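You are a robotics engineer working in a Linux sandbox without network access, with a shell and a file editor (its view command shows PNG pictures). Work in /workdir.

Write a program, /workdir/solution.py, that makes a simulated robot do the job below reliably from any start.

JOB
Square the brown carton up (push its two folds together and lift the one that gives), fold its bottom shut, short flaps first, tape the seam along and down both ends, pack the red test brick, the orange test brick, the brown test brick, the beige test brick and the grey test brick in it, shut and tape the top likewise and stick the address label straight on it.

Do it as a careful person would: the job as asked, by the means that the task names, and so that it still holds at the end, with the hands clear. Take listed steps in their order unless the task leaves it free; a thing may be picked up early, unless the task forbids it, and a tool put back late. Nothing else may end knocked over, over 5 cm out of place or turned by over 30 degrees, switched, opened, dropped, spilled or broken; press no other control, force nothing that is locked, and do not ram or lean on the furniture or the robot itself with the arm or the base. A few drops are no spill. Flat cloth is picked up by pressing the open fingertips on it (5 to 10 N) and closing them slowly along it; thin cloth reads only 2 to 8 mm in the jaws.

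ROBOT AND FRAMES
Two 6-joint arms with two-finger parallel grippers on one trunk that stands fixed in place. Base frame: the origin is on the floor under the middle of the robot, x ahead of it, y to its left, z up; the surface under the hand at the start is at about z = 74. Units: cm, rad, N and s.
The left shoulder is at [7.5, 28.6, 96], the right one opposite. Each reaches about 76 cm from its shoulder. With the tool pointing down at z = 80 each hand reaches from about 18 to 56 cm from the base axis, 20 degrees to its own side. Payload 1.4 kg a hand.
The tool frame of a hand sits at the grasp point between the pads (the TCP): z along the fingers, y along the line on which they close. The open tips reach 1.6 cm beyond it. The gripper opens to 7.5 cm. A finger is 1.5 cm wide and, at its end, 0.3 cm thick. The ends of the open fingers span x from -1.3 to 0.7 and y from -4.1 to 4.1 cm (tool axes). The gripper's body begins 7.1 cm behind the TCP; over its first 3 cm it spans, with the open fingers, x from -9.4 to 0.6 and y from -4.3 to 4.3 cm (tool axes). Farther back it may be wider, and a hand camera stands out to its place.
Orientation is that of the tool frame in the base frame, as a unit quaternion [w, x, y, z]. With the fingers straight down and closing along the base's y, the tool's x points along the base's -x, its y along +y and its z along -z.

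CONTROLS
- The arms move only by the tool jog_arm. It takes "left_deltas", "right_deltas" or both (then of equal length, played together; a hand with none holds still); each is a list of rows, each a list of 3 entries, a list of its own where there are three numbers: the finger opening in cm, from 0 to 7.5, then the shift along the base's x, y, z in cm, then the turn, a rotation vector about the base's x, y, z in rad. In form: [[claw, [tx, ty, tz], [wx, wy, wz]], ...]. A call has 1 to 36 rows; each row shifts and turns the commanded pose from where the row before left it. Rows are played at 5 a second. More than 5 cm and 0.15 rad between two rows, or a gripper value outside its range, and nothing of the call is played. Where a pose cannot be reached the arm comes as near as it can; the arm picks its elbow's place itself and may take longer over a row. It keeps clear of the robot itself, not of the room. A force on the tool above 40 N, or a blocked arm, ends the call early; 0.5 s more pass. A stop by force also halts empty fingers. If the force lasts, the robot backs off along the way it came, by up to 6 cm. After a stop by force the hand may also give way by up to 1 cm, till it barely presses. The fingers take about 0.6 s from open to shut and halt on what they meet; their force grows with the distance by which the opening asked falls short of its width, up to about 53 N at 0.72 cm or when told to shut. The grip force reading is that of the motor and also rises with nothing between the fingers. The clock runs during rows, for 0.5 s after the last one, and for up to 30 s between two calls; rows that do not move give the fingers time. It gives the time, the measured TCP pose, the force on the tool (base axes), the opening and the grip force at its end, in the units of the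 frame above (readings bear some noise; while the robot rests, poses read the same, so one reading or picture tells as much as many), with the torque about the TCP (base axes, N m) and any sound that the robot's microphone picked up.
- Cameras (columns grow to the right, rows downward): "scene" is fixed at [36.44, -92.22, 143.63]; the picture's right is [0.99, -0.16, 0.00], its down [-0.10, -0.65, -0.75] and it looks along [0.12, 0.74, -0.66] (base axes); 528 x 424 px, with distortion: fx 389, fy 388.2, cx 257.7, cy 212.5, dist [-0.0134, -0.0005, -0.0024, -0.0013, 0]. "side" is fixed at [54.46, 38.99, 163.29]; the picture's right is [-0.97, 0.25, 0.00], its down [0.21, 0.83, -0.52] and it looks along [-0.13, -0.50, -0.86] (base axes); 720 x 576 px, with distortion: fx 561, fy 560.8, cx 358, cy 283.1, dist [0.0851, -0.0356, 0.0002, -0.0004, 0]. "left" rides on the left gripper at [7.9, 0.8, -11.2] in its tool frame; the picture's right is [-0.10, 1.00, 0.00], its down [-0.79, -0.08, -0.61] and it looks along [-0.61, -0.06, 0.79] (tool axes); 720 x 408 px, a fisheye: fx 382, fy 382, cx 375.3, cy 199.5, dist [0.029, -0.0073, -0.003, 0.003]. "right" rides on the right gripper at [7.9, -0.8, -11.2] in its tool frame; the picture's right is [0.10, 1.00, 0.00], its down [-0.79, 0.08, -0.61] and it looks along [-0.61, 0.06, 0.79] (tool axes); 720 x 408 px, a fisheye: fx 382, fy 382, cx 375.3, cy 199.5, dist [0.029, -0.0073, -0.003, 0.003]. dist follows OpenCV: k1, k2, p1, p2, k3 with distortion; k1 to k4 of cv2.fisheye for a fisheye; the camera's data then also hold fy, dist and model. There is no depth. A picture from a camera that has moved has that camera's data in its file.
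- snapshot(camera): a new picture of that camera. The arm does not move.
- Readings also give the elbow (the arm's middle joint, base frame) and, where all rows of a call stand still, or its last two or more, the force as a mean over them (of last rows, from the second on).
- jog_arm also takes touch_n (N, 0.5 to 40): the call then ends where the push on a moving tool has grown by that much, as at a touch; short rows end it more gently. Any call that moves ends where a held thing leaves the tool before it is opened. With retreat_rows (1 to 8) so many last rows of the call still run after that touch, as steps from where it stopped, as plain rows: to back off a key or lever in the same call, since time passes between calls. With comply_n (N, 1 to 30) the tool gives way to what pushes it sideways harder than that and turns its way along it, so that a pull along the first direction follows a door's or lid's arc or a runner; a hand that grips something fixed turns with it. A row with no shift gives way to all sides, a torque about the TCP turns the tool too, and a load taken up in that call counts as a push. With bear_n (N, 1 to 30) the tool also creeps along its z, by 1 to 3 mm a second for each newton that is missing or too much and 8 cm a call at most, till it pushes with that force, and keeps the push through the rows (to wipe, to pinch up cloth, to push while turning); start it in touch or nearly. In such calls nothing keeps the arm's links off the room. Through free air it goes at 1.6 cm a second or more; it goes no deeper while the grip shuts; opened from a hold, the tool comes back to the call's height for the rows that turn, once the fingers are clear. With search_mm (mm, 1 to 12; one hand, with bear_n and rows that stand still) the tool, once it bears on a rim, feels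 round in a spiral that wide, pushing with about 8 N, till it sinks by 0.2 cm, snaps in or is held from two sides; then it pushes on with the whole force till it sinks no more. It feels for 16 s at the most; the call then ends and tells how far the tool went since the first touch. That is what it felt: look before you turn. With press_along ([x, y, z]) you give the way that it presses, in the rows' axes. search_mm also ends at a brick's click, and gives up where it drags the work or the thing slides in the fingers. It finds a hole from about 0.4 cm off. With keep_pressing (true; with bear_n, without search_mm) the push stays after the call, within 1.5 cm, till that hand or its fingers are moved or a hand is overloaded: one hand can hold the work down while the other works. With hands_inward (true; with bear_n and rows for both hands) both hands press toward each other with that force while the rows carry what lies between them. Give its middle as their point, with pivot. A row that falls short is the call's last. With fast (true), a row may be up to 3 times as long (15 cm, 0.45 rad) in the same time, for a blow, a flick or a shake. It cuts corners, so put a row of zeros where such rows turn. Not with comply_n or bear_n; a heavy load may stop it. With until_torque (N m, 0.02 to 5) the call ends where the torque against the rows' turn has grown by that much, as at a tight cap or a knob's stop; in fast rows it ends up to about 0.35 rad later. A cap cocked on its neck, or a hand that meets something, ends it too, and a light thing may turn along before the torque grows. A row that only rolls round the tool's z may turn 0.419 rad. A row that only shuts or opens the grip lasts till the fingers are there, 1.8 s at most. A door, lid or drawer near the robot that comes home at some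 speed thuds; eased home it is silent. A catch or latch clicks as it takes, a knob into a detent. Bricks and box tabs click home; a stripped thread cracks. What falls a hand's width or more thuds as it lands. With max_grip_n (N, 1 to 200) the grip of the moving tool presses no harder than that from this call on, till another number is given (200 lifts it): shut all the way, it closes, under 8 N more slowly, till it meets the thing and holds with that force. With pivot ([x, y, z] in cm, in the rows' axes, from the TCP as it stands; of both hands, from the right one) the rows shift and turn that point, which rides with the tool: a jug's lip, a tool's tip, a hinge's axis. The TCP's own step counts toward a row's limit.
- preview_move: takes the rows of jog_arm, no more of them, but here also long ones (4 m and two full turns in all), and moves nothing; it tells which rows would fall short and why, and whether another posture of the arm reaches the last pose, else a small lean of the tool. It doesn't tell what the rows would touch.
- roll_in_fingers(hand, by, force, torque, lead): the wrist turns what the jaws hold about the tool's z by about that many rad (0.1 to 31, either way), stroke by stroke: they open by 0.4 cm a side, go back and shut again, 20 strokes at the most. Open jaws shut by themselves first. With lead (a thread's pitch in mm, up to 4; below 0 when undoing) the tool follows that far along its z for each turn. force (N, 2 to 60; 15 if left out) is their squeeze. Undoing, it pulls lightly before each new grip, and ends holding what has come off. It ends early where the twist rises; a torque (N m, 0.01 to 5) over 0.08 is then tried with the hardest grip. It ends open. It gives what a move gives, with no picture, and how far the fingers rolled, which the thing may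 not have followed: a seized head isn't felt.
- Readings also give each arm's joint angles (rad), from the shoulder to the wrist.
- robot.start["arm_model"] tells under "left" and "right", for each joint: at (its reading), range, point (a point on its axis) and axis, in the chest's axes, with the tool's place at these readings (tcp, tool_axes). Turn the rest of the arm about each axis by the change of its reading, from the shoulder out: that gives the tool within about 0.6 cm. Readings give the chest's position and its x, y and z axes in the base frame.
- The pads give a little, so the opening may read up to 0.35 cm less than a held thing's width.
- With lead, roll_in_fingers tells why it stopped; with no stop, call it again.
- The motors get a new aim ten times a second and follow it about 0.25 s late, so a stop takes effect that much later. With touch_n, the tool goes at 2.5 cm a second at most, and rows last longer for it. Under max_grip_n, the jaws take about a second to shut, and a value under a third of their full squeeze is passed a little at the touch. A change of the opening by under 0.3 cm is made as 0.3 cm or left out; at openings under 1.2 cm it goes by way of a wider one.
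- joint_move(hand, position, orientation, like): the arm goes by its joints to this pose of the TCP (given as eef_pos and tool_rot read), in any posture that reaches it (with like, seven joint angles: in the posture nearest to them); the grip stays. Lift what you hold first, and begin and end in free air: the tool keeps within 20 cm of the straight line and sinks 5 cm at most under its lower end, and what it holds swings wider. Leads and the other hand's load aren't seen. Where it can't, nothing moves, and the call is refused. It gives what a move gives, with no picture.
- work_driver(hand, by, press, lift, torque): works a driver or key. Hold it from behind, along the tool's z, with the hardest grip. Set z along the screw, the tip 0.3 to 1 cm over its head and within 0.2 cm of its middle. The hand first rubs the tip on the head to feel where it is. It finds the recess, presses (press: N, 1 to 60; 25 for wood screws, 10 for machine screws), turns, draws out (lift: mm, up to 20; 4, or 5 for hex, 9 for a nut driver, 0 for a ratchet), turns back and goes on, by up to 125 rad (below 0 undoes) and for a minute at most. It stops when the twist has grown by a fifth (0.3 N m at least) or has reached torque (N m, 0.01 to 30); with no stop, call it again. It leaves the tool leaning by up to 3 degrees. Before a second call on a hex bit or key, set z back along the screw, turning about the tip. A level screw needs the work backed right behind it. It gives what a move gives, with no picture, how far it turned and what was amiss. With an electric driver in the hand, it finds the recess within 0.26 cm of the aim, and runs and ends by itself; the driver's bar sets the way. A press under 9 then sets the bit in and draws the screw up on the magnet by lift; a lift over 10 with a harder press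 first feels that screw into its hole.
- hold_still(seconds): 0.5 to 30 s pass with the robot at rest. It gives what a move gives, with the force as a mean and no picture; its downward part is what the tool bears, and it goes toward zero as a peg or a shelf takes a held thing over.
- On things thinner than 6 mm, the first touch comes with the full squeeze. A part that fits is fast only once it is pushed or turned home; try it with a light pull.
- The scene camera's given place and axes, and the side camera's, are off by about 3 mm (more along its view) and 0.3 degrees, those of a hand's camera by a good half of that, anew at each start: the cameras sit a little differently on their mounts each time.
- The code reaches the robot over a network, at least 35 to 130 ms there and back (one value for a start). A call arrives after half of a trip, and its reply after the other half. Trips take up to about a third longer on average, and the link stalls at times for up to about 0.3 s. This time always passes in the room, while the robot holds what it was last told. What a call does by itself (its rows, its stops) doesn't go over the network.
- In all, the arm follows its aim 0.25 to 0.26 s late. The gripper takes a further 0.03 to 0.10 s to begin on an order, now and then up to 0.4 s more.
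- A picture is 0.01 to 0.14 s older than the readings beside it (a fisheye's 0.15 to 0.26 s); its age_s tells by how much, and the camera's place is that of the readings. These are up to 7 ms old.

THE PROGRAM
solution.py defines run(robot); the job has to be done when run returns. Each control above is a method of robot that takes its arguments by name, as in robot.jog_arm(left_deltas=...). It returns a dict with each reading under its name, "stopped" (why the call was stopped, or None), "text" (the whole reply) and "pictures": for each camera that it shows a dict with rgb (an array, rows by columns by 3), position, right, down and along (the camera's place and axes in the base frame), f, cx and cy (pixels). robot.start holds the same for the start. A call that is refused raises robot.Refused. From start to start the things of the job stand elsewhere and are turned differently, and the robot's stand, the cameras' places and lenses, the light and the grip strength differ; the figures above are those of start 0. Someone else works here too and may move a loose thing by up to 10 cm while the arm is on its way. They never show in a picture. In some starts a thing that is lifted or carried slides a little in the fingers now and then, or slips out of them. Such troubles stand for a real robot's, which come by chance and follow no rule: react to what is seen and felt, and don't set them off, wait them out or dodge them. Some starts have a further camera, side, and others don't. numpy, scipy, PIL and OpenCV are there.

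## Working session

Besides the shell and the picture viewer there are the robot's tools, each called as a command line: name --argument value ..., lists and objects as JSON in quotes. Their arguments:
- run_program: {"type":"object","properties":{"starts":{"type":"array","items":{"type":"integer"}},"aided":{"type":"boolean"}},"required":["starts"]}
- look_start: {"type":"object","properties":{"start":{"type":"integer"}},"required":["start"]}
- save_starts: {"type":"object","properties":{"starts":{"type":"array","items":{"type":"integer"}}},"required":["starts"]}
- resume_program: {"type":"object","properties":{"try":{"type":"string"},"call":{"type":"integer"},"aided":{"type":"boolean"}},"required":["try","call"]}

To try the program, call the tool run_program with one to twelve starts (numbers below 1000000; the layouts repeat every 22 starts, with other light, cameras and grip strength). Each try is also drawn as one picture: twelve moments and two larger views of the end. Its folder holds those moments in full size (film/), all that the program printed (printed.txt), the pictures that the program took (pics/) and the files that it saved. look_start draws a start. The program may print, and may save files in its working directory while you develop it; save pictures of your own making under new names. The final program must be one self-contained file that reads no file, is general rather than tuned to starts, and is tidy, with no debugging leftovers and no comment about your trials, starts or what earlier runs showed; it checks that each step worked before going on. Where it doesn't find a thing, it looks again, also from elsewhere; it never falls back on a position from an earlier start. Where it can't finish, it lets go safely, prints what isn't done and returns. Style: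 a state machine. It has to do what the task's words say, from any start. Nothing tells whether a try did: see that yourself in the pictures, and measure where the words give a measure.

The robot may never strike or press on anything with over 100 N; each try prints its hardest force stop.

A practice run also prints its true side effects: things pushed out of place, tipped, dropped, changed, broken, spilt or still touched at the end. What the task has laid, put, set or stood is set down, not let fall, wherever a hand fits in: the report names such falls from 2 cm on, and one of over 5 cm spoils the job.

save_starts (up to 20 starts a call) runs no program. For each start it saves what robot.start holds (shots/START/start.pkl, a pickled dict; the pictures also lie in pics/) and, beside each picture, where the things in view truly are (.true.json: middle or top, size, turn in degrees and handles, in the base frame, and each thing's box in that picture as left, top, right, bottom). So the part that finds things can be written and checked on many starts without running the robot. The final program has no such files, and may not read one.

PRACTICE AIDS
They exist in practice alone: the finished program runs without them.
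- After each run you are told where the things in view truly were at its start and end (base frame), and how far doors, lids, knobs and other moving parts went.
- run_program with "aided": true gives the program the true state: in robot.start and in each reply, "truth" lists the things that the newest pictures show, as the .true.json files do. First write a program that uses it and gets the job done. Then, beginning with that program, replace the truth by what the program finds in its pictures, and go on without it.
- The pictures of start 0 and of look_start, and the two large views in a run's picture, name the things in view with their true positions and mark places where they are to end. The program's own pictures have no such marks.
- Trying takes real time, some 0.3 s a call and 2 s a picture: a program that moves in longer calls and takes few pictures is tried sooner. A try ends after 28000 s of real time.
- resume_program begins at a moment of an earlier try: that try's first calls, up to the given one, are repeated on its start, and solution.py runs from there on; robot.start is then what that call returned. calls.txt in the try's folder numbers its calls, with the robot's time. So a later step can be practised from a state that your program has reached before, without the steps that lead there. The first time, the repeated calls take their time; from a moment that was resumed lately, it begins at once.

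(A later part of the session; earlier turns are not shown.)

View /workdir/tmp/s.png

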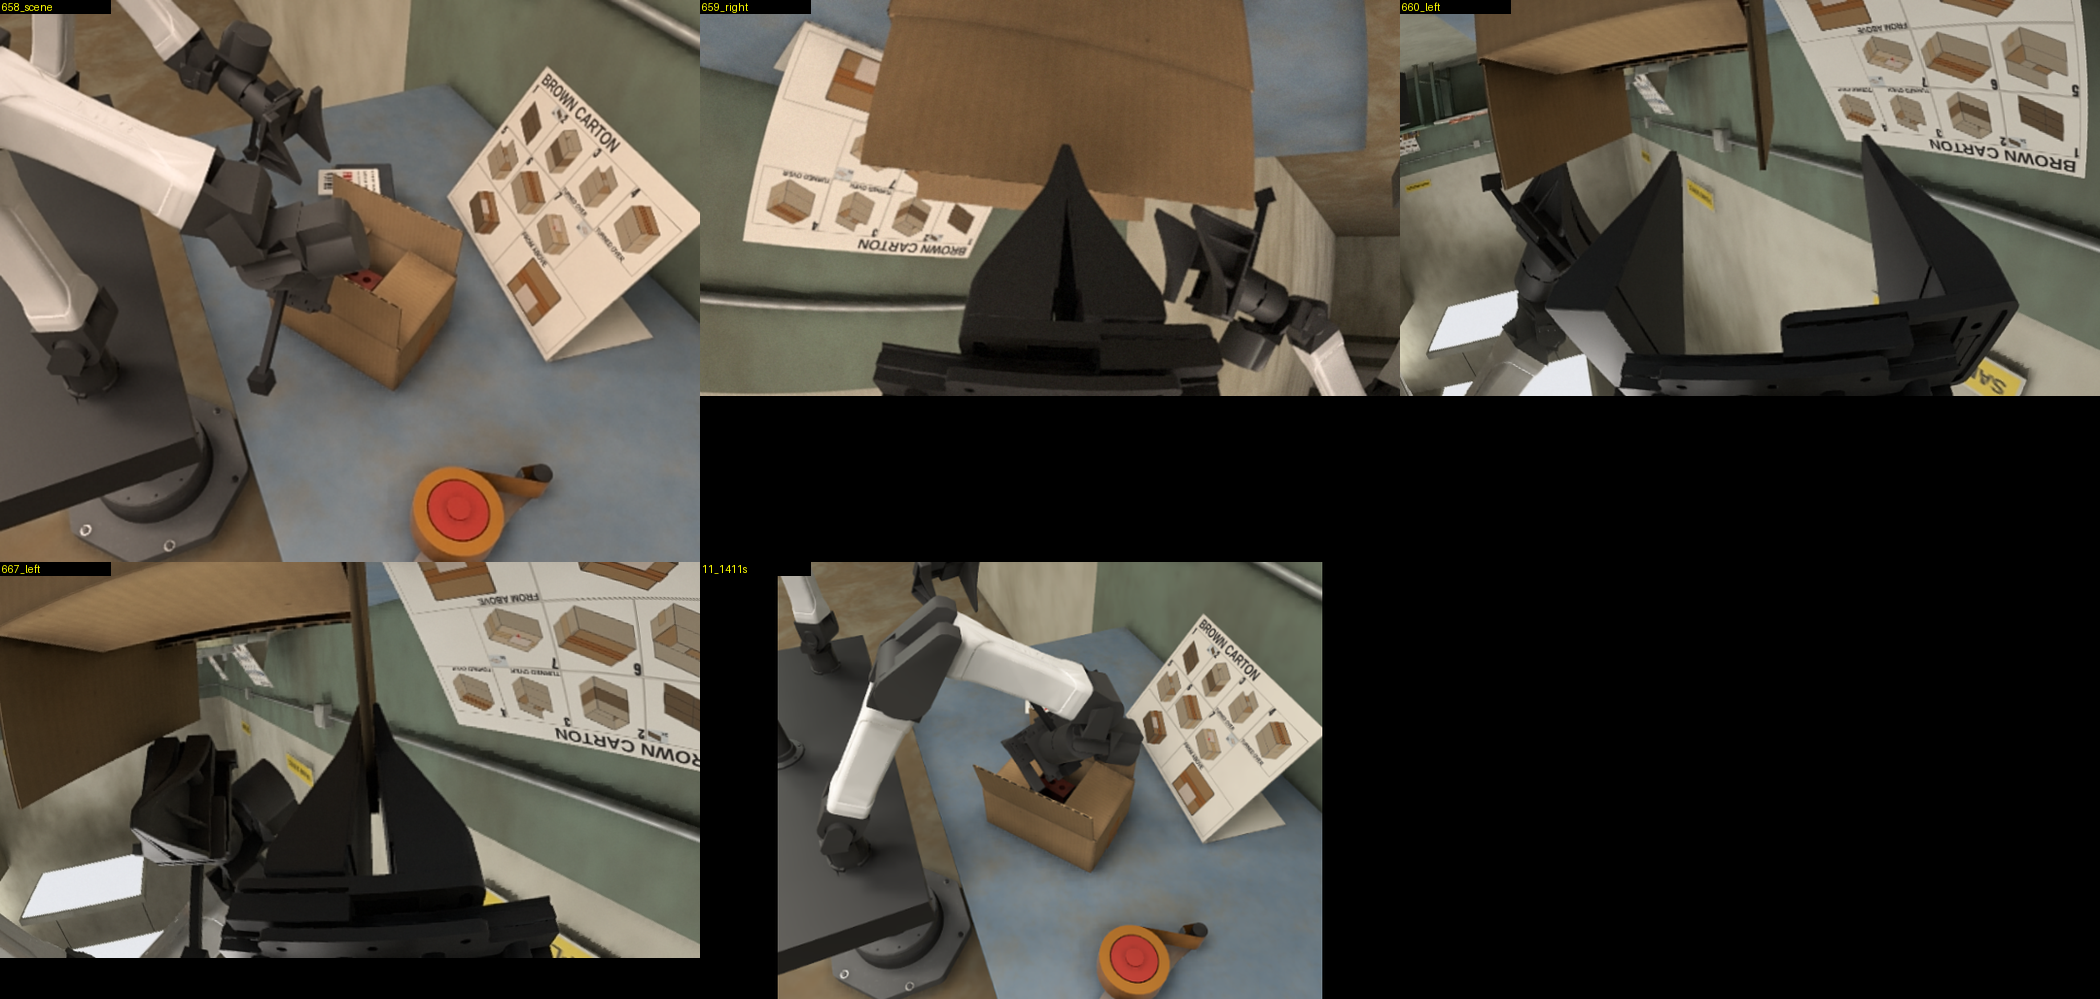

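```bash
cd /workdir && dev/ol 077_start280 230 31 170; dev/ol 077_start272 230 32 76; sed -n '60,218p' src/g_square.py
```

```text
   look [(39, 'right'), (40, 'scene')] flat_shape True 201/205 [ 42.5 -31.8  15.8] moved [0.5 0.2 2.7]
== open_carton t79 from #40 real 158 cpu 17
   look [(44, 'left'), (45, 'right')] tube_shape True 149/154 [ 42.1 -32.1  15.3   1.9] moved [-0.5 -0.3 -0.5]
   TRUE #50 th 1 carton [42.2, -30.7, 74.4] yaw -70.0 tilt 1
   TRUE #51 th 9 carton [42.2, -30.6, 74.9] yaw -70.0 tilt 2
   TRUE #52 th 42 carton [42.1, -30.2, 77.6] yaw -70.0 tilt 15
   TRUE #52 closer 1.6 carton [42.1, -30.2, 77.6] yaw -70.0 tilt 15
   TRUE #53 th 1 carton [42.2, -30.7, 74.2] yaw -70.0 tilt 0
open_carton: the carton did not open
== open_carton t122 from #57 real 210 cpu 18
   look [(62, 'left'), (63, 'right')] tube_shape True 158/161 [ 43.3 -32.   17.3   2.7] moved [1.2 0.1 2. ]
   TRUE #68 th 2 carton [43.4, -30.5, 74.3] yaw -73.0 tilt 0
   TRUE #69 th 10 carton [43.4, -30.5, 74.8] yaw -73.0 tilt 2
   TRUE #70 th 42 carton [43.4, -30.1, 77.4] yaw -72.0 tilt 15
   TRUE #70 closer 1.5 carton [43.4, -30.1, 77.4] yaw -72.0 tilt 15
   TRUE #71 th 2 carton [43.4, -30.6, 74.3] yaw -73.0 tilt 0
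open_carton: the carton did not open
== open_carton t160 from #75 real 257 cpu 19
   look [(80, 'left'), (81, 'right')] tube_shape True 151/153 [ 43.9 -32.5  16.1   3. ] moved [ 0.6 -0.5 -1.2]
   TRUE #86 th 2 carton [43.8, -31.2, 74.2] yaw -74.0 tilt 0
   TRUE #87 th 10 carton [43.8, -31.1, 74.8] yaw -73.0 tilt 3
   TRUE #88 th 42 lw 38
   TRUE #88 closer 3.5 lw 38
   TRUE #89 th 77 lw 76
   TRUE #90 th 35 lw 31
== square t196 from #91 real 309 cpu 20
   look [(96, 'left'), (97, 'right')] tube_shape True 117/171 [ 44.  -31.2  16.2  20.5] moved [0.1 1.3 0.2]
   TRUE #102 th 90 lw 4
   TRUE #105 over lw 4
   look [(107, 'left'), (108, 'scene')] tube_shape True 287/291 [ 43.5 -30.9  16.1   4. ] moved [-0.4  0.3 -0.1]
   TRUE #108 rest [ 43.54 -30.86  16.08   4.01] lw 4
square: the carton does not stay square
== square t235 from #108 real 361 cpu 23
   look [(113, 'left'), (114, 'right')] tube_shape True 153/158 [ 43.8 -31.5  16.2   5. ] moved [ 0.2 -0.6  0.1]
square: the carton lies flat
== open_carton t246 from #114 real 373 cpu 23
   look [(119, 'left'), (120, 'right')] tube_shape True 151/153 [ 43.4 -31.5  15.8   4.8] moved [-0.4 -0.  -0.4]
   TRUE #125 th 4 carton [43.2, -32.2, 74.6] yaw -67.0 tilt 2
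#126 t266 jog l p[ 38.1 -19.8  77.4] F[-1.  0.  1.] w0.00 | r p[ 48.9 -53.   77.4] F[-0.  1. -1.] w0.00 stopped in row 6 (left hand): the force on the tool passed its limit at 40 N (the readings are from after the stop); the comma
open_carton: the hands were stopped at the folds
== open_carton t272 from #130 real 407 cpu 24
   look [(135, 'left'), (136, 'right')] tube_shape True 149/156 [ 43.4 -32.1  20.4   2.6] moved [ 0.  -0.6  4.6]
   TRUE #141 th 2 carton [43.4, -31.0, 74.2] yaw -69.0 tilt 0
   TRUE #142 th 10 lw 7; pe gun [44.8, -72.5, 76.9] yaw 2.0 tilt 0
   TRUE #143 th 42 lw 36
   TRUE #143 closer 3.2 lw 36
   TRUE #144 th 77 lw 75
   TRUE #145 th 35 lw 30
== square t309 from #146 real 456 cpu 26
   look [(151, 'left'), (152, 'right')] tube_shape True 155/158 [ 44.1 -32.7  21.2  17.4] moved [ 0.7 -0.6  0.8]
   TRUE #157 th 90 lw 98; carton [44.4, -31.7, 74.3] yaw -68.0 tilt 1
   TRUE #160 over lw 135
   look [(162, 'left'), (163, 'scene')] tube_shape True 262/275 [ 43.2 -27.6  19.3  84.9] moved [-0.8  5.1 -1.9]
   TRUE #163 rest [ 43.24 -27.56  19.3   84.88] lw 85
== stand_up t348 from #163 real 516 cpu 28
   TRUE #163 way 1 0 1 22 8 lw 85
   look [(167, 'left'), (168, 'scene')] tube_shape True 264/277 [ 43.3 -27.6  19.3  84.8] moved [ 0.  -0.1  0. ]
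   TRUE #170 pinched 0.29 kbf -15; lw 83; carton [42.3, -27.6, 74.7] yaw -71.0 tilt 5
   look [(178, 'scene'), (179, 'left'), (180, 'right')] (False,) True 282/310 [ 44.1 -25.   31.3  83.8   1.9   2.8   0.8  -0.7] moved [ 0.6  1.  -1.7]
   TRUE #180 inspected lw 83; carton [36.5, -28.7, 87.6] yaw -58.0 tilt 90
== stage_gun t381 from #180 real 569 cpu 31
   look [(182, 'right')] gun_shape True 57/69 [ 47.7 -72.1   1. ] moved [-0.1 -0.1 -0.1]
   look [(192, 'right')] gun_shape True 60/69 [ 42.8 -60.3  30.3] moved [-0.2 -0.3  0.3]
== crease_flaps t404 from #192 real 604 cpu 31
   look [(195, 'scene'), (196, 'left'), (197, 'right')] (False,) True 311/339 [ 44.2 -24.9  31.6  83.5   1.8   2.5   0.3   0.1] moved [0.1 0.  0.3]
   TRUE #199 pinched 0.25 carton [36.5, -28.7, 87.6] yaw -58.0 tilt 90
   TRUE #201 rolled kbf -3; rbf 46; carton [36.4, -28.8, 87.6] yaw -55.0 tilt 90
   TRUE #203 creased kbf -3; fbf -3; lbf 44; lw 84; rbf 46; carton [36.4, -28.8, 87.6] yaw -55.0 tilt 90
== short_flaps t435 from #206 real 657 cpu 32
   look [(210, 'scene'), (211, 'right'), (212, 'left')] (False,) True 257/283 [ 43.7 -24.5  34.1  84.9  -5.   24.3  -0.3  22.9] moved [0.2 1.5 1.1]
   TRUE #213 both lbf 84; lw 88; rbf 80; carton [37.0, -29.2, 87.6] yaw -56.0 tilt 90
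   TRUE #215 right over lbf 85; lw 88; rbf 150; carton [37.1, -29.3, 87.6] yaw -56.0 tilt 90
   TRUE #220 left over lbf 152; lw 88; carton [36.8, -28.6, 88.8] yaw -56.0 tilt 90
   look [(226, 'scene'), (227, 'left'), (228, 'right')] (False,) True 298/315 [ 44.  -23.8  32.7  88.5  -1.8  77.7  -1.4  80.7] moved [ 0.3  0.7 -1.4]
   TRUE #228 inspected lbf 92; lw 88; carton [36.9, -28.5, 87.6] yaw -56.0 tilt 90
== long_flaps t499 from #228 real 748 cpu 35
   look [(232, 'scene'), (233, 'right'), (234, 'left')] (False,) True 244/261 [ 43.9 -23.9  33.4  88.2  -0.3  81.1  -1.6  87. ] moved [-0.  -0.2  0.7]
   TRUE #236 pinched 0.29 lbf 92; lw 88; carton [36.9, -28.4, 87.8] yaw -56.0 tilt 90
   TRUE #239 follow [ 43.6 -24.1  32.9] tip [-2.3 -3.5  3.7] fbf 58; lbf 92; lw 88; carton [37.2, -28.7, 87.6] yaw -55.0 tilt 90
   TRUE #240 follow [ 43.8 -23.9  33.1] tip [-2.5 -3.5  0.2] lbf 92; lw 89; carton [36.7, -28.9, 87.6] yaw -57.0 tilt 90
   TRUE #241 far 72 kbf 78; lbf 92; lw 88; carton [36.7, -28.9, 87.6] yaw -57.0 tilt 90
== shut_flaps t535 from #245 real 803 cpu 36
   look [(249, 'scene'), (250, 'left'), (251, 'right')] (False,) True 298/329 [ 42.7 -24.8  31.6  88.3  42.7  90.   52.8  78.1] moved [-1.1 -0.9 -1.5]
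   TRUE #252 astride [ 0.2 -8.2  0.1] lbf 92; lw 88; carton [35.2, -29.2, 87.6] yaw -59.0 tilt 90
   look [(254, 'scene'), (255, 'left')] (False,) True 195/205 [ 42.4 -24.9  30.8  88.3  89.4  90.4  89.   90. ] moved [-0.3 -0.1 -0.8]
   TRUE #256 corner [-0.1 -0.1  0.4] lbf 92; lw 88; carton [35.2, -29.2, 87.6] yaw -59.0 tilt 90
#258 t563 jog r p[ 47.7 -31.6  94.4] F[1. 1. 3.] w3.56 stopped in row 4 (left hand): the held thing left the tool; the commanded pose is now the measured one
   look [(261, 'scene'), (262, 'left'), (263, 'right')] (False,) True 229/245 [ 42.4 -25.4  31.4  88.   89.2  90.4  88.9  85.9] moved [ 0.  -0.5  0.6]
   TRUE #263 held [-0.4 10.7 -1.7] lbf 92; lw 88; carton [35.3, -29.6, 87.6] yaw -58.0 tilt 90
== tape t571 from #263 real 865 cpu 40
   look [(265, 'right')] gun_shape True 56/62 [ 42.8 -60.5  30.2] moved [-0.  -0.2 -0.1]
   look [(273, 'scene'), (274, 'left'), (275, 'right')] (False,) True 203/213 [ 42.4 -25.3  31.2  88.   89.   90.4  88.7  85.7] moved [ 0.   0.1 -0.2]
   TRUE #275 gun fit [ 0.76 -0.12 -0.11  0.43 -1.75 -0.24] 81/110 lbf 92; lw 88; carton [35.3, -29.6, 87.6] yaw -58.0 tilt 90; pe gun [55.8, -46.6, 108.0] yaw 94.0 tilt 92
   #276 roll [-15.6  -5.8 107. ] -> [  0.  -15.9  -5.3] rips 0 true [  0.4 -16.1  -5.2] h 107 axis [ 0.02 -0.01] F [-1. -1. -1.] box [0.2 0.2] 1 left [-0.7 10.4 -1.7]
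   #277 roll [-13.6  -5.8 107. ] -> [ -0.3 -13.1  -5.5] rips 0 true [ -0.6 -14.4  -5.7] h 105 axis [-0.    0.01] F [-2. -2. -4.] box [0.3 0.1] 1 left [-0.7 10.2 -1.6]
   #278 roll [-13.6  -2.5 107. ] -> [ -0.2 -13.1  -2.5] rips 1 true [ -0.2 -14.3  -2.7] h 106 axis [-0.   -0.01] F [-3.  2. -8.] box [0.3 0.2] 1 left [-0.7 10.2 -1.6]
   #279 roll [-13.6  -0.6 107. ] -> [ -0.2 -13.   -0.6] rips 2 true [ -0.5 -14.3  -0.9] h 106 axis [-0.01  0.01] F [-2.  2. -8.] box [0.3 0.2] 1 left [-0.7 10.2 -1.6]
   #280 roll [-13.6  -0.6 105. ] -> [ -0.3 -13.8  -0.6] rips 2 true [ -0.5 -14.3  -0.4] h 104 axis [ 0.01 -0.  ] F [-0. -2. -5.] box [0.3 0.2] 1 left [-0.8 10.2 -1.5]
   #281 roll [-11.1   2.6  86. ] -> [  0.4 -11.4   3.3] rips 2 true [  0.2 -11.8   3.5] h 85 axis [ 0.02 -0.01] F [ 2. -6.  0.] box [0.3 0.2] 1 left [-0.8 10.3 -1.5]
   #283 roll [-11.1   1.4  86. ] -> [ -0.  -11.    1.2] rips 3 true [ -0.  -11.4   1.5] h 86 axis [ 0.02 -0.01] F [-0. -2.  3.] box [0.3 0.2] 1 left [-0.8 10.3 -1.5]
   #284 roll [-2.   1.4 78. ] -> [ 0.1 -2.2  1.2] rips 5 true [ 0.4 -2.8  1.5] h 77 axis [ 0.02 -0.02] F [ 0. -3.  5.] box [0.3 0.2] 1 left [-0.8 10.3 -1.6]
   #290 roll [-2.5  2.8 78. ] -> [ 0.4 -2.5  2.9] rips 5 true [ 0.5 -3.   3.1] h 77 axis [ 0.02 -0.01] F [-3.  5. -9.] box [0.2 0.3] 1 left [4.7 5.  0.7]
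   look [(291, 'scene'), (292, 'left'), (293, 'right')] (False,) True 213/232 [ 42.4 -25.4  30.6  88.3  95.   91.1  92.   84.2] moved [-0.2 -0.  -0.5]
   TRUE #293 gun fit [-0.17  0.03 -0.1  -1.2  -0.31  0.04] 83/122 lbf 92; lw 88; carton [35.3, -29.6, 87.6] yaw -58.0 tilt 90; pe gun [45.3, -28.7, 110.5] yaw -55.0 tilt 91
   #294 roll [-3.5  1.4 78. ] -> [ 0.4 -3.8  1.4] rips 5 true [ 0.6 -4.3  1.5] h 77 axis [ 0.03 -0.01] F [1. 1. 8.] box [0.2 0.2] 1 left [4.7 5.  0.8]
   #296 roll [11.4  1.4 42. ] -> [-0.4 10.6  1.4] rips 11 true [-0.2  9.5  1.8] h 39 axis [0.07 0.  ] F [-1. -2.  5.] box [0.2 0.2] 1 left [4.6 5.  0.8]
   #297 roll [14.7  1.6 40. ] -> [-0.  13.8  0.7] rips 11 true [ 0.6 12.8  1. ] h 40 axis [ 0.03 -0.01] F [-5. -7. -8.] box [0.2 0.2] 1 left [4.6 5.  0.7]
tape: the taping was stopped
== seek_carton t663 from #298 real 1057 cpu 42
   look [(308, 'right')] gun_shape True 54/59 [ 42.6 -60.4  31.1] moved [-0.2  0.1  0.9]
   look [(312, 'scene'), (313, 'left'), (314, 'right')] (False,) True 287/311 [ 41.5 -24.2  26.7  88.3  89.1  84.2  89.3  83.2] moved [-1.   1.  -4.2]
== tape t701 from #314 real 1116 cpu 45
== shut_flaps t701 from #314 real 1116 cpu 45
   look [(319, 'scene'), (320, 'left'), (321, 'right')] (False,) True 269/290 [ 41.4 -24.3  26.7  88.3  89.5  76.5  89.   83.5] moved [-0.1 -0.1  0. ]
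shut_flaps: the carton has strayed from the work place
== shift_carton t716 from #321 real 1134 cpu 47
#325 t736 jog l p[ 29.9 -14.6  90. ] F[-2.  7. -1.] w0.00 | r p[ 42.7 -38.8  89.2] F[ 4. -8. -0.] w0.00 stopped in row 17 (left hand): the arm was blocked (hand on something outside); the commanded pose is now the measured one
   TRUE #325 squeezed 26.5 lbf 92; lw 88; carton [33.8, -28.0, 87.6] yaw -63.0 tilt 90
   look [(333, 'scene'), (334, 'left'), (335, 'right')] (False,) True 320/345 [ 43.6 -26.7  32.5  88.3  88.7  83.2  89.8  84. ] moved [ 0.1 -0.7 -0.5]
   TRUE #335 inspected lbf 92; lw 88; carton [36.5, -31.0, 87.6] yaw -57.0 tilt 90
== shut_flaps t755 from #335 real 1187 cpu 51
   look [(340, 'scene'), (341, 'left'), (342, 'right')] (False,) True 268/285 [ 43.6 -26.6  32.6  88.4  89.6  76.7  88.3  84.2] moved [-0.   0.1  0.1]
   TRUE #343 astride [-0.2 -7.8  0.1] lbf 92; lw 88; carton [36.3, -31.1, 87.6] yaw -57.0 tilt 90
   look [(347, 'scene'), (348, 'left')] (False,) True 176/189 [ 43.5 -26.6  33.1  87.9  88.2  92.2  88.4  90. ] moved [-0.1 -0.   0.5]
   TRUE #349 corner [ 0.  -0.1  0.5] lbf 92; lw 88; carton [36.3, -31.1, 87.6] yaw -57.0 tilt 90
   look [(353, 'scene'), (354, 'left'), (355, 'right')] (False,) True 229/236 [ 43.4 -26.8  32.9  87.8  87.5  92.2  86.4  86.2] moved [-0.1 -0.2 -0.1]
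   TRUE #355 held [-0.4 10.5 -1.5] lbf 92; lw 88; carton [36.3, -31.2, 87.6] yaw -57.0 tilt 90
== tape t793 from #355 real 1255 cpu 54
   look [(359, 'right')] gun_shape True 58/62 [ 42.6 -60.6  30.9] moved [-0.  -0.2 -0.2]
#363 t813 jog r p[ 49.6 -62.8  93.4] F[-1.  1. -3.] w2.20 stopped in row 15 (left hand): the held thing left the tool; the commanded pose is now the measured one
   look [(369, 'scene'), (370, 'left'), (371, 'right')] (False,) True 188/198 [ 43.8 -27.4  32.9  88.3  88.7  92.2  88.6  85.7] moved [ 0.5 -0.6  0. ]
   TRUE #371 gun fit [ 0.38  0.04  0.17  0.25 -1.07  0.75] 73/111 lbf 92; lw 88; carton [36.9, -32.0, 87.6] yaw -56.0 tilt 90; pe gun [57.6, -47.3, 106.7] yaw 126.0 tilt 90
   #372 roll [-15.6  -5.8 107. ] -> [ -0.4 -15.8  -6.8] rips 0 true [  0.  -16.3  -6.8] h 107 axis [0.02 0.03] F [-1.  4. -4.] box [0.3 0.1] 1 left [-0.7 11.2 -1.5]
   #373 roll [-13.6  -5.8 107. ] -> [ -0.8 -12.8  -6.3] rips 0 true [ -0.9 -14.4  -6.7] h 106 axis [-0.02  0.04] F [-2.  5. -7.] box [0.3 0.1] 1 left [-0.6 10.9 -1.6]
   #374 roll [-13.6  -2.5 107. ] -> [ -0.7 -13.1  -3.8] rips 1 true [ -0.9 -14.3  -4.1] h 106 axis [-0.02  0.04] F [-3.  4. -8.] box [ 0.3 -0.1] 1 left [-0.7 10.8 -1.6]
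   #375 roll [-13.6   0.6 107. ] -> [ -0.4 -13.2  -0.7] rips 3 true [ -1.1 -14.5  -1.4] h 105 axis [-0.02  0.05] F [ 1. -7. -4.] box [ 0.3 -0.1] 1 left [-0.7 10.8 -1.6]
   #376 roll [-13.6   0.6 105. ] -> [ -0.8 -14.2  -0.3] rips 3 true [ -1.  -14.5  -0.8] h 104 axis [0.02 0.04] F [-2.  5. -7.] box [ 0.3 -0.1] 1 left [-0.7 10.9 -1.4]
   #377 roll [-11.1   2.6  86. ] -> [ -0.  -11.3   1.9] rips 3 true [  0.3 -11.9   1.5] h 86 axis [0.03 0.01] F [ 2. -8.  0.] box [ 0.3 -0.1] 1 left [-0.7 10.9 -1.4]
   #379 roll [-11.1   1.4  86. ] -> [  0.2 -11.5   1.8] rips 4 true [  0.6 -12.2   1.5] h 84 axis [ 0.02 -0.01] F [-2.  3.  0.] box [ 0.3 -0.1] 1 left [-0.7 10.9 -1.4]
   #380 roll [-2.   1.4 78. ] -> [ 0.4 -2.6  1.6] rips 6 true [ 0.9 -3.5  1.5] h 75 axis [ 0.02 -0.02] F [ 1. -5.  6.] box [ 0.3 -0.1] 1 left [-0.7 10.9 -1.5]
   #386 roll [-2.5  2.8 78. ] -> [ 0.3 -2.6  2.9] rips 6 true [ 0.9 -3.2  2.6] h 76 axis [ 0.02 -0.02] F [-2.  5. -9.] box [ 0.3 -0.1] 1 left [4.7 5.3 0.8]
   look [(387, 'scene'), (388, 'left'), (389, 'right')] (False,) True 202/212 [ 43.8 -27.5  33.   88.4  91.6  86.1  90.8  84.2] moved [-0.  -0.3  0.2]
   TRUE #389 gun fit [ 0.16 -0.18  0.47 -0.3  -0.56 -0.24] 96/135 lbf 92; lw 88; carton [36.9, -31.9, 87.6] yaw -56.0 tilt 90; pe gun [47.1, -30.4, 110.0] yaw -53.0 tilt 91
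   #390 roll [-3.5  1.4 78. ] -> [ 0.3 -3.6  1.4] rips 6 true [ 0.5 -4.2  1.5] h 76 axis [ 0.03 -0.01] F [ 1. -1. 10.] box [0.3 0.2] 1 left [4.7 5.3 0.8]
   #392 roll [11.4  1.4 42. ] -> [-0.3 11.   1.3] rips 12 true [-0.2  9.8  1.7] h 39 axis [0.06 0.  ] F [-0. -3.  4.] box [0.3 0.2] 1 left [4.7 5.3 0.8]
   #393 roll [14.7  1.6 40. ] -> [ 0.2 15.7  0.6] rips 12 true [ 0.6 14.6  1. ] h 39 axis [ 0.04 -0.01] F [-4. -6. -8.] box [0.3 0.2] 1 left [4.7 5.3 0.9]
   look [(395, 'scene'), (396, 'left'), (397, 'right')] (False,) True 220/236 [ 43.8 -27.5  33.   88.3  95.5 101.5  90.4  85.2] moved [-0.1 -0.1  0.1]
   TRUE #397 gun fit [ 0.03 -0.02  0.25  0.52  0.3  -1.45] 73/93 lbf 92; lw 88; carton [36.9, -31.9, 87.6] yaw -56.0 tilt 90; pe gun [32.3, -8.3, 106.7] yaw -58.0 tilt 90
   #398 roll [14.2 -1.5 40. ] -> [ 0.2 14.5 -1.3] rips 0 true [ 0.6 14.1 -1.3] h 39 axis [ 0.01 -0.01] F [ 0.  2. -1.] box [0.3 0.2] 1 left [4.7 5.3 0.9]
   #399 roll [13.6 -1.7 40. ] -> [-0.1 12.9 -0.7] rips 1 true [ 0.3 12.9 -1.1] h 39 axis [ 0.03 -0.02] F [-1.  4. -2.] box [0.3 0.2] 1 left [4.8 5.3 0.9]
< truncated lines 151-382 >
...[-2.  3.  0.] box [-0.7 -0.3] -0 left [ 0.2 10.5 -2. ]
#550 t1256 jog r p[ 44.8 -26.6 106.4] F[ 5. -3.  4.] w2.17 heard: rip, rip, rip
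   #550 roll [-2.   1.4 78. ] -> [-0.2 -1.9  1.2] rips 8 true [ 0.  -2.5  1.3] h 76 axis [0.03 0.01] F [ 3. -5.  4.] box [-0.7 -0.3] -0 left [ 0.2 10.5 -2. ]
#562 t1287 jog r p[ 32.4  -4.6 101.3] F[-0. -6.  3.] w2.17 heard: rip, rip, rip
   #562 roll [11.4  1.4 42. ] -> [-0.4 11.5  0.8] rips 15 true [-0.4 10.7  1.5] h 39 axis [0.05 0.02] F [-3. -5.  3.] box [-0.7 -0.3] -0 left [5.8 5.9 0.4]
#563 t1290 jog r p[ 30.6  -2.6 100.4] F[ -0. -12.  -6.] w2.17 the left forearm leant on something, up to 6 N
   #563 roll [14.7  1.6 40. ] -> [-1.7 13.9  0.3] rips 15 true [-1.7 13.2  0.9] h 38 axis [0.11 0.02] F [ -6. -10.  -6.] box [-0.7 -0.3] -0 left [5.8 5.9 0.4]
#564 t1291 jog r p[ 30.7  -2.6 100.9] F[ 0. -5. -9.] w2.17 the left forearm leant on something, up to 10 N
#565 t1292 jog r p[ 30.7  -2.6 100.9] F[  0.  -5. -10.] w2.17 right hand out of reach, approached as far as the arm can: row 1 (row 1: the arm would meet the other arm; short by 0.9 cm and 0.052 rad) // the left forearm leant on s
   look [(566, 'scene'), (567, 'left'), (568, 'right')] (True,) True 225/247 [ 44.6 -25.8  30.2  92.1  93.6 109.4  91.9  85.5] moved [ 0.1 -0.1  0.1]
   TRUE #568 gun fit [-0.08  0.07  0.33  0.67  0.83  0.04] 38/79 ktf 90; ftf 90; ltf 90; lw 89; rtf 90; carton [51.5, -21.9, 79.2] yaw -60.0 tilt 90; pe gun [33.1, -8.5, 98.2] yaw -66.0 tilt 89
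#569 t1294 jog r p[30.6 -0.4 98.4] F[-0. -1. -0.] w2.17 the left forearm leant on something, up to 9 N
   #569 roll [14.2 -1.5 40. ] -> [ 1.2 15.7 -1.8] rips 0 true [ 1.7 14.9 -1.5] h 38 axis [-0.05  0.01] F [-1. -1. -0.] box [-0.7 -0.2] -0 left [5.8 5.9 0.4]
   #570 roll [13.6 -1.7 40. ] -> [-0.3 13.5 -1.6] rips 0 true [ 0.5 13.2 -1.1] h 34 axis [-0.05  0.06] F [-1.  1. -3.] box [-0.7 -0.2] -0 left [5.9 6.  0.3]
   #571 roll [13.6 -5.8 40. ] -> [-0.7 13.1 -5.4] rips 0 true [ 0.2 13.1 -4.8] h 33 axis [-0.03  0.06] F [ 0.  2. -1.] box [-0.7 -0.6] -0 left [5.9 5.9 0.4]
   #572 roll [14.2 -5.8 40. ] -> [ 1.6 16.9 -6.2] rips 0 true [ 2.4 16.7 -5.8] h 38 axis [-0.1   0.01] F [-4. -4. -2.] box [-0.7 -0.7] -0 left [5.7 5.9 0.3]
   #573 roll [14.2 -1.5 40. ] -> [ 1.5 16.8 -2.1] rips 0 true [ 2.2 16.7 -1.9] h 38 axis [-0.1   0.02] F [  0.  -1. -10.] box [-0.7 -0.7] -0 left [5.7 5.8 0.4]
#574 t1308 jog l p[ 46.6 -17.6  84.7] F[ 2. -3. 10.] w0.00 | r p[30.4 -1.6 97.6] F[-1.  2. -3.] w2.17 heard: rip
   #574 roll [13.6 -1.7 40. ] -> [-0.7 13.  -1.2] rips 1 true [ 0.  13.1 -0.8] h 33 axis [-0.03  0.07] F [ 0.  3. -3.] box [-0.7 -0.7] -0 left [5.9 5.9 0.5]
#575 t1312 jog r p[30.4 -1.8 93.9] F[-4.  4.  0.] w2.17 heard: rip
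   #575 roll [13.6 -5.8 40. ] -> [-0.8 13.  -5.1] rips 2 true [-0.  13.2 -4.6] h 34 axis [-0.02  0.06] F [-1.  5.  0.] box [-0.7 -0.6] -0 left [5.9 6.  0.3]
#576 t1314 jog r p[32.1 -3.8 96.2] F[ 1.  6. -7.] w2.17 heard: snap, rip
#580 t1326 jog r p[ 31.9  -2.6 100. ] F[  1.  -1. -10.] w2.17 heard: snap
   #580 roll [19.5 -4.8 70. ] -> [ 2.  22.2 -4.9] rips 3 true [ 2.5 22.  -5.1] h 69 axis [-0.09 -0.05] F [  1.  -1. -10.] box [-0.7 -0.6] -0 left [24.2 40.3 15.3]
   #581 roll [19.5  9.  65. ] -> [ 1.9 22.4  8.8] rips 3 true [ 2.3 22.2  8.7] h 64 axis [-0.09 -0.03] F [-3. -4. -9.] box [-0.7 -0.6] -0 left [24.1 40.3 15.3]
   TRUE #581 rips Counter({'rip': 3, 'snap': 2}) ktf 90; ftf 90; ltf 90; lw 89; carton [51.5, -21.9, 79.2] yaw -60.0 tilt 90; pe gun [33.4, -4.6, 107.8] yaw -51.0 tilt 91
== stow_gun t1329 from #581 real 2272 cpu 78
   look [(588, 'right')] gun_shape True 53/63 [ 43.6 -60.7  31.1] moved [ 0.1 -0.   1.2]
== check_tape t1349 from #588 real 2299 cpu 79
   look [(596, 'scene'), (597, 'left'), (598, 'right')] (True,) True 373/415 [ 44.6 -26.   29.9  92.3  92.3  85.7  89.6  84. ] moved [ 0.3 -0.6 -0.2]
   TRUE #598 inspected ktf 90; ftf 90; ltf 90; lw 89; rtf 90; carton [51.5, -21.9, 79.2] yaw -60.0 tilt 90
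== fetch_label t1369 from #598 real 2329 cpu 81
   TRUE #598 label way [1 0 0 0] 2.00 ktf 90; ftf 90; ltf 90; lw 89; rtf 90; carton [51.5, -21.9, 79.2] yaw -60.0 tilt 90
   TRUE #620 held label [ 0.75 -0.32 -0.3   1.05 17.79  2.5 ] 77/91 ktf 90; ftf 90; ltf 90; lw 89; rtf 90; carton [51.5, -21.9, 79.2] yaw -60.0 tilt 90
   TRUE #621 laid ktf 90; ftf 90; ltf 90; lw 89; rtf 90; carton [51.5, -21.9, 79.2] yaw -60.0 tilt 90
   TRUE #626 opened ktf 90; ftf 90; ltf 90; lw 89; rtf 90; carton [51.5, -21.9, 79.2] yaw -60.0 tilt 90
   TRUE #628 left off ktf 90; ftf 90; ltf 90; lw 89; rtf 90; carton [51.5, -21.9, 79.2] yaw -60.0 tilt 90
== rub_label t1427 from #630 real 2457 cpu 84
   look [(643, 'scene'), (644, 'left'), (645, 'right')] (True,) True 328/375 [ 44.4 -25.5  30.   92.   92.2  82.   89.8  83.3] moved [-0.2  0.3  0.1]
   TRUE #645 inspected ktf 90; ftf 90; ltf 90; lw 89; rtf 90; carton [51.4, -21.5, 79.2] yaw -59.0 tilt 90
        rig, arm, goal = self.rig, ARMS["right"], self.squaring_place()
        if np.allclose(goal, self.carton.numbers[:3]):
            return
        self.carton = Thing(flat_shape, self.carton.numbers[:3])
        tool = tip(heading(0, 62), (0, -8.5, 1.0))
        if not self.approach("right", self.carton, lambda: on_table(self.carton.numbers, 9) * tool, OPEN):
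            raise Setback("the carton was not where it had been", "seek_carton")
        start, end = on_table(self.carton.numbers), on_table(goal) * Pose(-1.3 * X)
        routes = [[start, start.shifted(start.R @ vec(back, -right, 0)), end] for back, right in ((0, 0.5), (0, 3), (0, 7), (-4, 3))]

        def room(route):
            steps = [a.towards(b, t) for a, b in zip(route, route[1:]) for t in (0.4, 0.7, 1)]
            points = np.vstack([body_points(flat_shape((*s.p[:2], yaw_of(s)))) for s in steps])
            return min(clearance(points, self.obstacles() + blocks_of(self.gun.parts())), 1.5)

        route = max(routes, key=room)
        self.note("route %.1f to %s" % (room(route), goal))
        rig.move(right=[(start * tool).shifted(2 * Z), arm.lean(start * tool, -7 * Z)], speed=1.2, rest=2)
        rig.move(right=[arm.lean(b * tool, 4 * unit(b.p - a.p) - 7 * Z) for a, b in zip(route, route[1:])], speed=1.2, rest=3)
        rig.move(right=[rig.pose("right").shifted(-0.5 * Z), (end * tool).shifted(12 * Z)], speed=2, rest=2)
        self.carton.numbers[:3] = goal
        if not self.look(self.carton, "right", "scene"):
            raise Setback("the carton was not seen after sliding it", "seek_carton")
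        if self.squaring_room(self.carton.numbers) < min(0, self.squaring_room(goal)) - 0.2 - 0.3 * self.tries:
            raise Setback("the carton did not slide to its place")

    def face_folds(self):
        """Takes the open hands over the two folds of the lying carton and finds it afresh. Gives the angle between its walls."""
        self.carton = tube = Thing(tube_shape, np.r_[self.carton.numbers, 2][:4], (20,), hinges=[3])
        for _ in range(3):
            place, opened = on_table(tube.numbers), tube.numbers[3]
            ready = {"left": at_left_fold(place, 3 + opened / 20, 9), "right": at_right_fold(place, OPEN, opened + 6, gap=1, rise=7)}
            for hand in HANDS:
                self.travel(hand, ready[hand], OPEN)
            self.rig.settle(**ready)
            if not self.look(tube, *HANDS, count=60):
                break
            if place.gap(on_table(tube.numbers))[0] < 2 and abs(tube.numbers[3] - opened) < 15:
                return tube.numbers[3]
        raise Setback("the carton was not where it had been", "seek_carton")

    def set_left_at_fold(self):
        place = on_table(self.carton.numbers)
        self.rig.move(left=[at_left_fold(place, 1.2, 4), at_left_fold(place, 0.9, 1.5)], claws={"left": 0}, speed=1.2)
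        self.rig.move(left=at_left_fold(place, 0.8, down=3), speed=0.4)

    def press_folds(self, claw, *steps, speed=0.8):
        """Each step is the right fold's angle and the forces, inward and downward, on it. Gives the gap between the hands."""
        rig, place, tilt = self.rig, on_table(self.carton.numbers), (27, 22, 32)[self.tries % 3]
        if not rig.move(left=[at_left_fold(place, 0.8, 0, 0.72 * push, 6 + push / 5, tilt) for _, push, _ in steps],
                        right=[at_right_fold(place * Pose(1.1 * Y), claw, *step) for step in steps], speed=speed, rest=2):
            raise Setback("the hands were stopped at the folds")
        self.note("th %d" % steps[-1][0])
        return (rig.pose("left")(TIP) - rig.pose("right")(TIP)) @ place.R[:, 1]

    def open_carton(self):
        """Pushes the two folds together and lifts the right one, which gives, so far that it does not lie flat again."""
        rig, opened = self.rig, self.face_folds()
        if opened > 16:
            return
        if self.squaring_room(self.carton.numbers) < -0.9 and self.visits["slide_carton"] < 4:
            raise Setback("the carton has been moved", "slide_carton")
        place = on_table(self.carton.numbers)
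        self.set_left_at_fold()
        rig.move(right=[at_right_fold(place, 0, opened, gap=1.5, rise=rise) for rise in (4, 1.3)], claws={"right": 0}, speed=1.2)
        rig.move(right=at_right_fold(place, 0, opened, gap=1.2), speed=0.4)
        flat = self.press_folds(0, (opened, 0, 0), (opened, 6, 0), speed=0.6)
        force = 23 if opened < 6 else 12
        self.press_folds(0, (opened + 7, 6, 0), (opened + 8, 9, 0))
        closer = flat - self.press_folds(0, (opened + 10, force, 0), (opened + 13, force, 0), (opened + 16, force - 3, 0), (34, 10, 0), (42, 6, 0), speed=1.5)
        self.note("closer %.1f" % closer)
        if not 2.5 < closer < 7:
            self.press_folds(0, (opened, 5, 0), (opened, 0, 0))
            raise Setback("the carton did not open")
        self.press_folds(0, (52, 5, 0), (64, 4, 0), (77, 4, 1), speed=1.2)
        self.press_folds(0, (70, 0, 0), (50, 0, 0), (35, 0, 0), speed=1.8)
        rig.move(right=[at_right_fold(place, 0, 30, gap=2.5), at_right_fold(place, 0, 30, gap=2, rise=6)], left=at_left_fold(place, 1.5, 1), speed=2)
        self.carton.numbers[3] = 22

    def square(self):
        """Hooks the right fold and takes it far past square, from where the tube springs back to square."""
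        rig, opened = self.rig, self.face_folds()
        if opened < 10:
            raise Setback("the carton lies flat", "open_carton")
        place = on_table(self.carton.numbers)
        self.set_left_at_fold()
        rig.move(right=at_right_fold(place, OPEN, opened, gap=1), speed=1.5)
        steps = ((opened, 2, 0), (35, 3, 0), (45, 5, 0), (60, 5, 0), (70, 5, 2), (80, 4, 6), (90, 4, 10))
        self.press_folds(OPEN, *(step for step in steps if step[0] >= min(opened, 90)))
        place = place * Pose(1.1 * Y)
        rig.move(left=[at_left_fold(place, 2, 3, tilt=35), at_left_fold(place, 4, 7, tilt=35), at_left_fold(place, 13, 13)])
        rig.move(left=VIEW_CARTON["left"].shifted(10 * Y - 6 * Z), claws={"left": OPEN})
        rig.move(right=[at_right_fold(place, OPEN, a, 2, down) for a, down in ((105, 10), (120, 9), (FOLD_LIMIT, 8))], speed=1, rest=4)
        self.note("over")
        rig.move(right=[at_right_fold(place, OPEN, a, rise=rise) for a, rise in ((128, 1), (112, 2), (98, 2.5), (90, 7))], speed=1.5, rest=4)
        self.carton.numbers[3] = 85
        if not self.look(self.carton, "left", "scene", count=60):
            raise Setback("the carton was not seen after squaring it", "seek_carton")
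        self.note("rest %s" % self.carton.numbers)
        if self.carton.numbers[3] < 74:
            raise Setback("the carton does not stay square")

    def tip_up(self, depth, bend):
        """Pinches the upper flap of the lying carton and stands the carton on its far end at the work place.

        depth is how far that end lies from the middle of the walls; the flap ends bent in by bend degrees."""
        rig, landing = self.rig, on_table(self.work_place) * Pose((2 - WIDTH / 2, 0, 0))

        def path(side, skew, along, dip):
            shear = -8.5 * math.cos(math.radians(self.carton.numbers[3]))
            start, poses = on_table(self.carton.numbers) * Pose((depth, shear, 0)), []
            for part, angle, bent, lift in ((0, 0, -dip, 0), (0.1, 20, -dip / 2, 2), (0.6, 40, -8, 2.5), (1, 55, -7, 2),
                                            (1, 68, 0.1 * bend, 0.3), (1, 80, 0.6 * bend, -0.6), (1, 90, bend, -0.7)):
                walls = start.towards(landing, part).shifted(lift * Z) * Pose(R=turn(Y, angle)) * Pose((-depth, 0, WIDTH / 2))
                flap = walls * Pose((-WALL / 2, 0, LONG), turn(Y, -bent))
                poses.append(flap * Pose((-6.4, along + shear, 0), turn(Z, skew) @ frame(X, side * Y)))
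            level_with_flap = poses[0].shifted((TABLE + WIDTH + 0.2 - poses[0].p[2]) * Z)
            return [level_with_flap * Pose(-5 * Z), level_with_flap, *poses]

        def merit(way):
            side, skew, along, dip = way
            poses = path(*way)
            margin = ARMS["right"].margin(*poses)
            margin = ease("right", *poses[:4]) if margin > 5 else margin
            return min(margin, 11) - abs(skew) / 12 - abs(along) / 3 - dip / 6

        way = max(((side, side * skew, side * along, dip) for side in (1, -1) for skew in (12, 0, -15, -30) for along in (-2, 1.5, 5) for dip in (15, 22, 29)), key=merit)
        self.note("way %d %d %d %d" % way + " %.0f" % ease("right", *path(*way)))
        if not self.approach("right", self.carton, lambda: path(*way)[0].shifted(4 * Z), OPEN, cameras=("left", "scene")):
            raise Setback("the carton was not where it had been", "seek_carton")
        ahead, inside, grip, *swing = path(*way)
        rig.move(right=[ahead, inside], speed=1.5)
        rig.move(right=grip.shifted(-0.3 * Z), speed=1, claws={"right": 0}, rest=3)
        self.note("pinched %.2f" % rig.width("right"))
        if rig.width("right") < 0.12:
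            rig.move(right=ahead, claws={"right": OPEN})
            raise Setback("the flap is not in the fingers")
        rig.move(right=swing, speed=1.2, spin=4, rest=2)
        self.note("stood")
        rig.move(right=rig.pose("right"), speed=0.7)
        rig.grip("right", 5)
        rig.move(right=(swing[-1] * Pose(-5 * Z)).turned(turn(landing.R[:, 1], -15)).shifted(2 * Z), speed=2)

    def stand_up(self):
        self.work_place = self.find_work_place()
        self.tip_up(WALL / 2 + FLAP, 16)
        self.carton = standing(False, self.work_place, SPREAD)
        self.inspect()

    def inspect(self):
        """Finds the standing carton's place and its flaps' angles. Gives the pictures."""
        for hand in reversed(HANDS):
            self.travel(hand, VIEW_CARTON[hand], OPEN)
        self.rig.wait(0.5)
        shots = self.eyes.shoot(*self.eyes.errors)
        if not self.eyes.refind(self.carton, shots, 100):
            raise Setback("the carton does not stand at the work place", "seek_carton")
        self.note("inspected")
        return shots
```

```bash
cd /workdir && cat dev/ol; sed -n '1,30p' src/g_square.py; for r in runs/0[67]*_start*; do a=$(grep -h "closer\|stopped at the folds\|does not stay square" $r/log.txt 2>/dev/null | sed 's/.*closer \([-0-9.]*\).*/\1/; s/.*stopped at.*/STOP/; s/.*stay square/NOSQ/' | tr '\n' ' '); [ -n "$a" ] && echo -n "${r#runs/}: $a| "; done
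```

```text
#!/bin/bash
# print a try's log, trimmed: dev/ol 056_start88 [width] [from pattern] [to pattern]
cd /workdir; cat runs/$1/log.txt | sed -E 's/ ?stops so far: [0-9]+(, the hardest at [0-9]+ N)?( \/\/ )?/ /' | grep -v '^#[0-9]* t[0-9]* \(jog\|hol\) .* $' | sed -n "/${3:-.}/,${4:+/$4/}$([ -z "$4" ] && echo '$')p" | sed -E 's/; (pe gun|carton) \[[^]]*\] yaw [-0-9.]+ tilt 0//; s/\b(kbf|fbf|lbf|rbf) (89|90|91); //g' | cut -c1-${2:-200}


VIEW_CARTON = {"left": Pose((37, 4, 105), heading(-75, 42)), "right": Pose((30, -50, 103), heading(30, 46))}
FOLD_LIMIT = 135


def standing(upright, place, flaps):
    return Thing(partial(standing_shape, upright), (*place, 90 if upright else 85, *flaps), (1 if upright else 8, 15, 15, 15, 15), hinges=[4, 5, 6, 7])


def at_left_fold(place, gap=0.0, height=0.0, push=0.0, down=0.0, tilt=27):
    """The command that sets the closed left fingertips on the table by the flat carton's left fold."""
    R = turn(X, -tilt) @ turn(Y, -15) @ frame(-Z, -X)
    return ARMS["left"].lean(place * tip(R, (-1, 12.3 + gap, height)), place.R @ vec(0, -push, -down))


def at_right_fold(place, claw, angle, push=0.0, down=0.0, gap=0.0, rise=0.0):
    """The command that holds the right fold at an angle: against the closed fingers, or between the open ones."""
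    R = turn(X, 14 if claw else -3) @ turn(Y, -32) @ frame(-Z, -X)
    point = vec(-1, -12.2 - gap - (0 if claw else 0.4), rise - np.interp(angle, (2, 10, 30), (0.3, 0.6, 1.5))) + 17 * (turn(X, -angle) @ -Y)
    return ARMS["right"].lean(place * tip(R, point + claw / 2 * R[:, 1]), place.R @ vec(0, push, -down), place(point))


class Squaring(Gun):
    """From the flat carton to one that stands square and bottom up at the work place."""

    def squaring_room(self, numbers):
        """Above 0 where the carton can be squared up, and 1 or more where there is room and reach to spare."""
        place = on_table(numbers)
        folded = body_points(tube_shape((*numbers[:3], FOLD_LIMIT)))
061_start110: STOP STOP | 063_start112: 3.4 | 063_start126: 3.4 | 063_start129: 3.8 | 063_start132: 3.8 | 064_start111: 1.8 3.9 | 064_start113: 3.9 | 064_start148: 9.0 3.7 | 064_start154: 3.7 | 072_start181: 3.7 NOSQ | 072_start189: 4.0 | 072_start190: 3.6 | 072_start197: 4.1 | 073_start203: 3.7 | 073_start209: 3.8 | 073_start212: 3.8 | 073_start216: 4.2 | 074_start225: 3.6 | 074_start231: 3.9 | 074_start234: 3.8 | 074_start238: 4.3 | 075_start247: 3.7 | 075_start248: 4.0 | 075_start253: 3.8 | 075_start256: 3.8 | 077_start264: 3.6 | 077_start265: 3.8 | 077_start272: 1.9 4.0 | 077_start280: 1.6 1.5 3.5 NOSQ STOP 3.2 | 
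```

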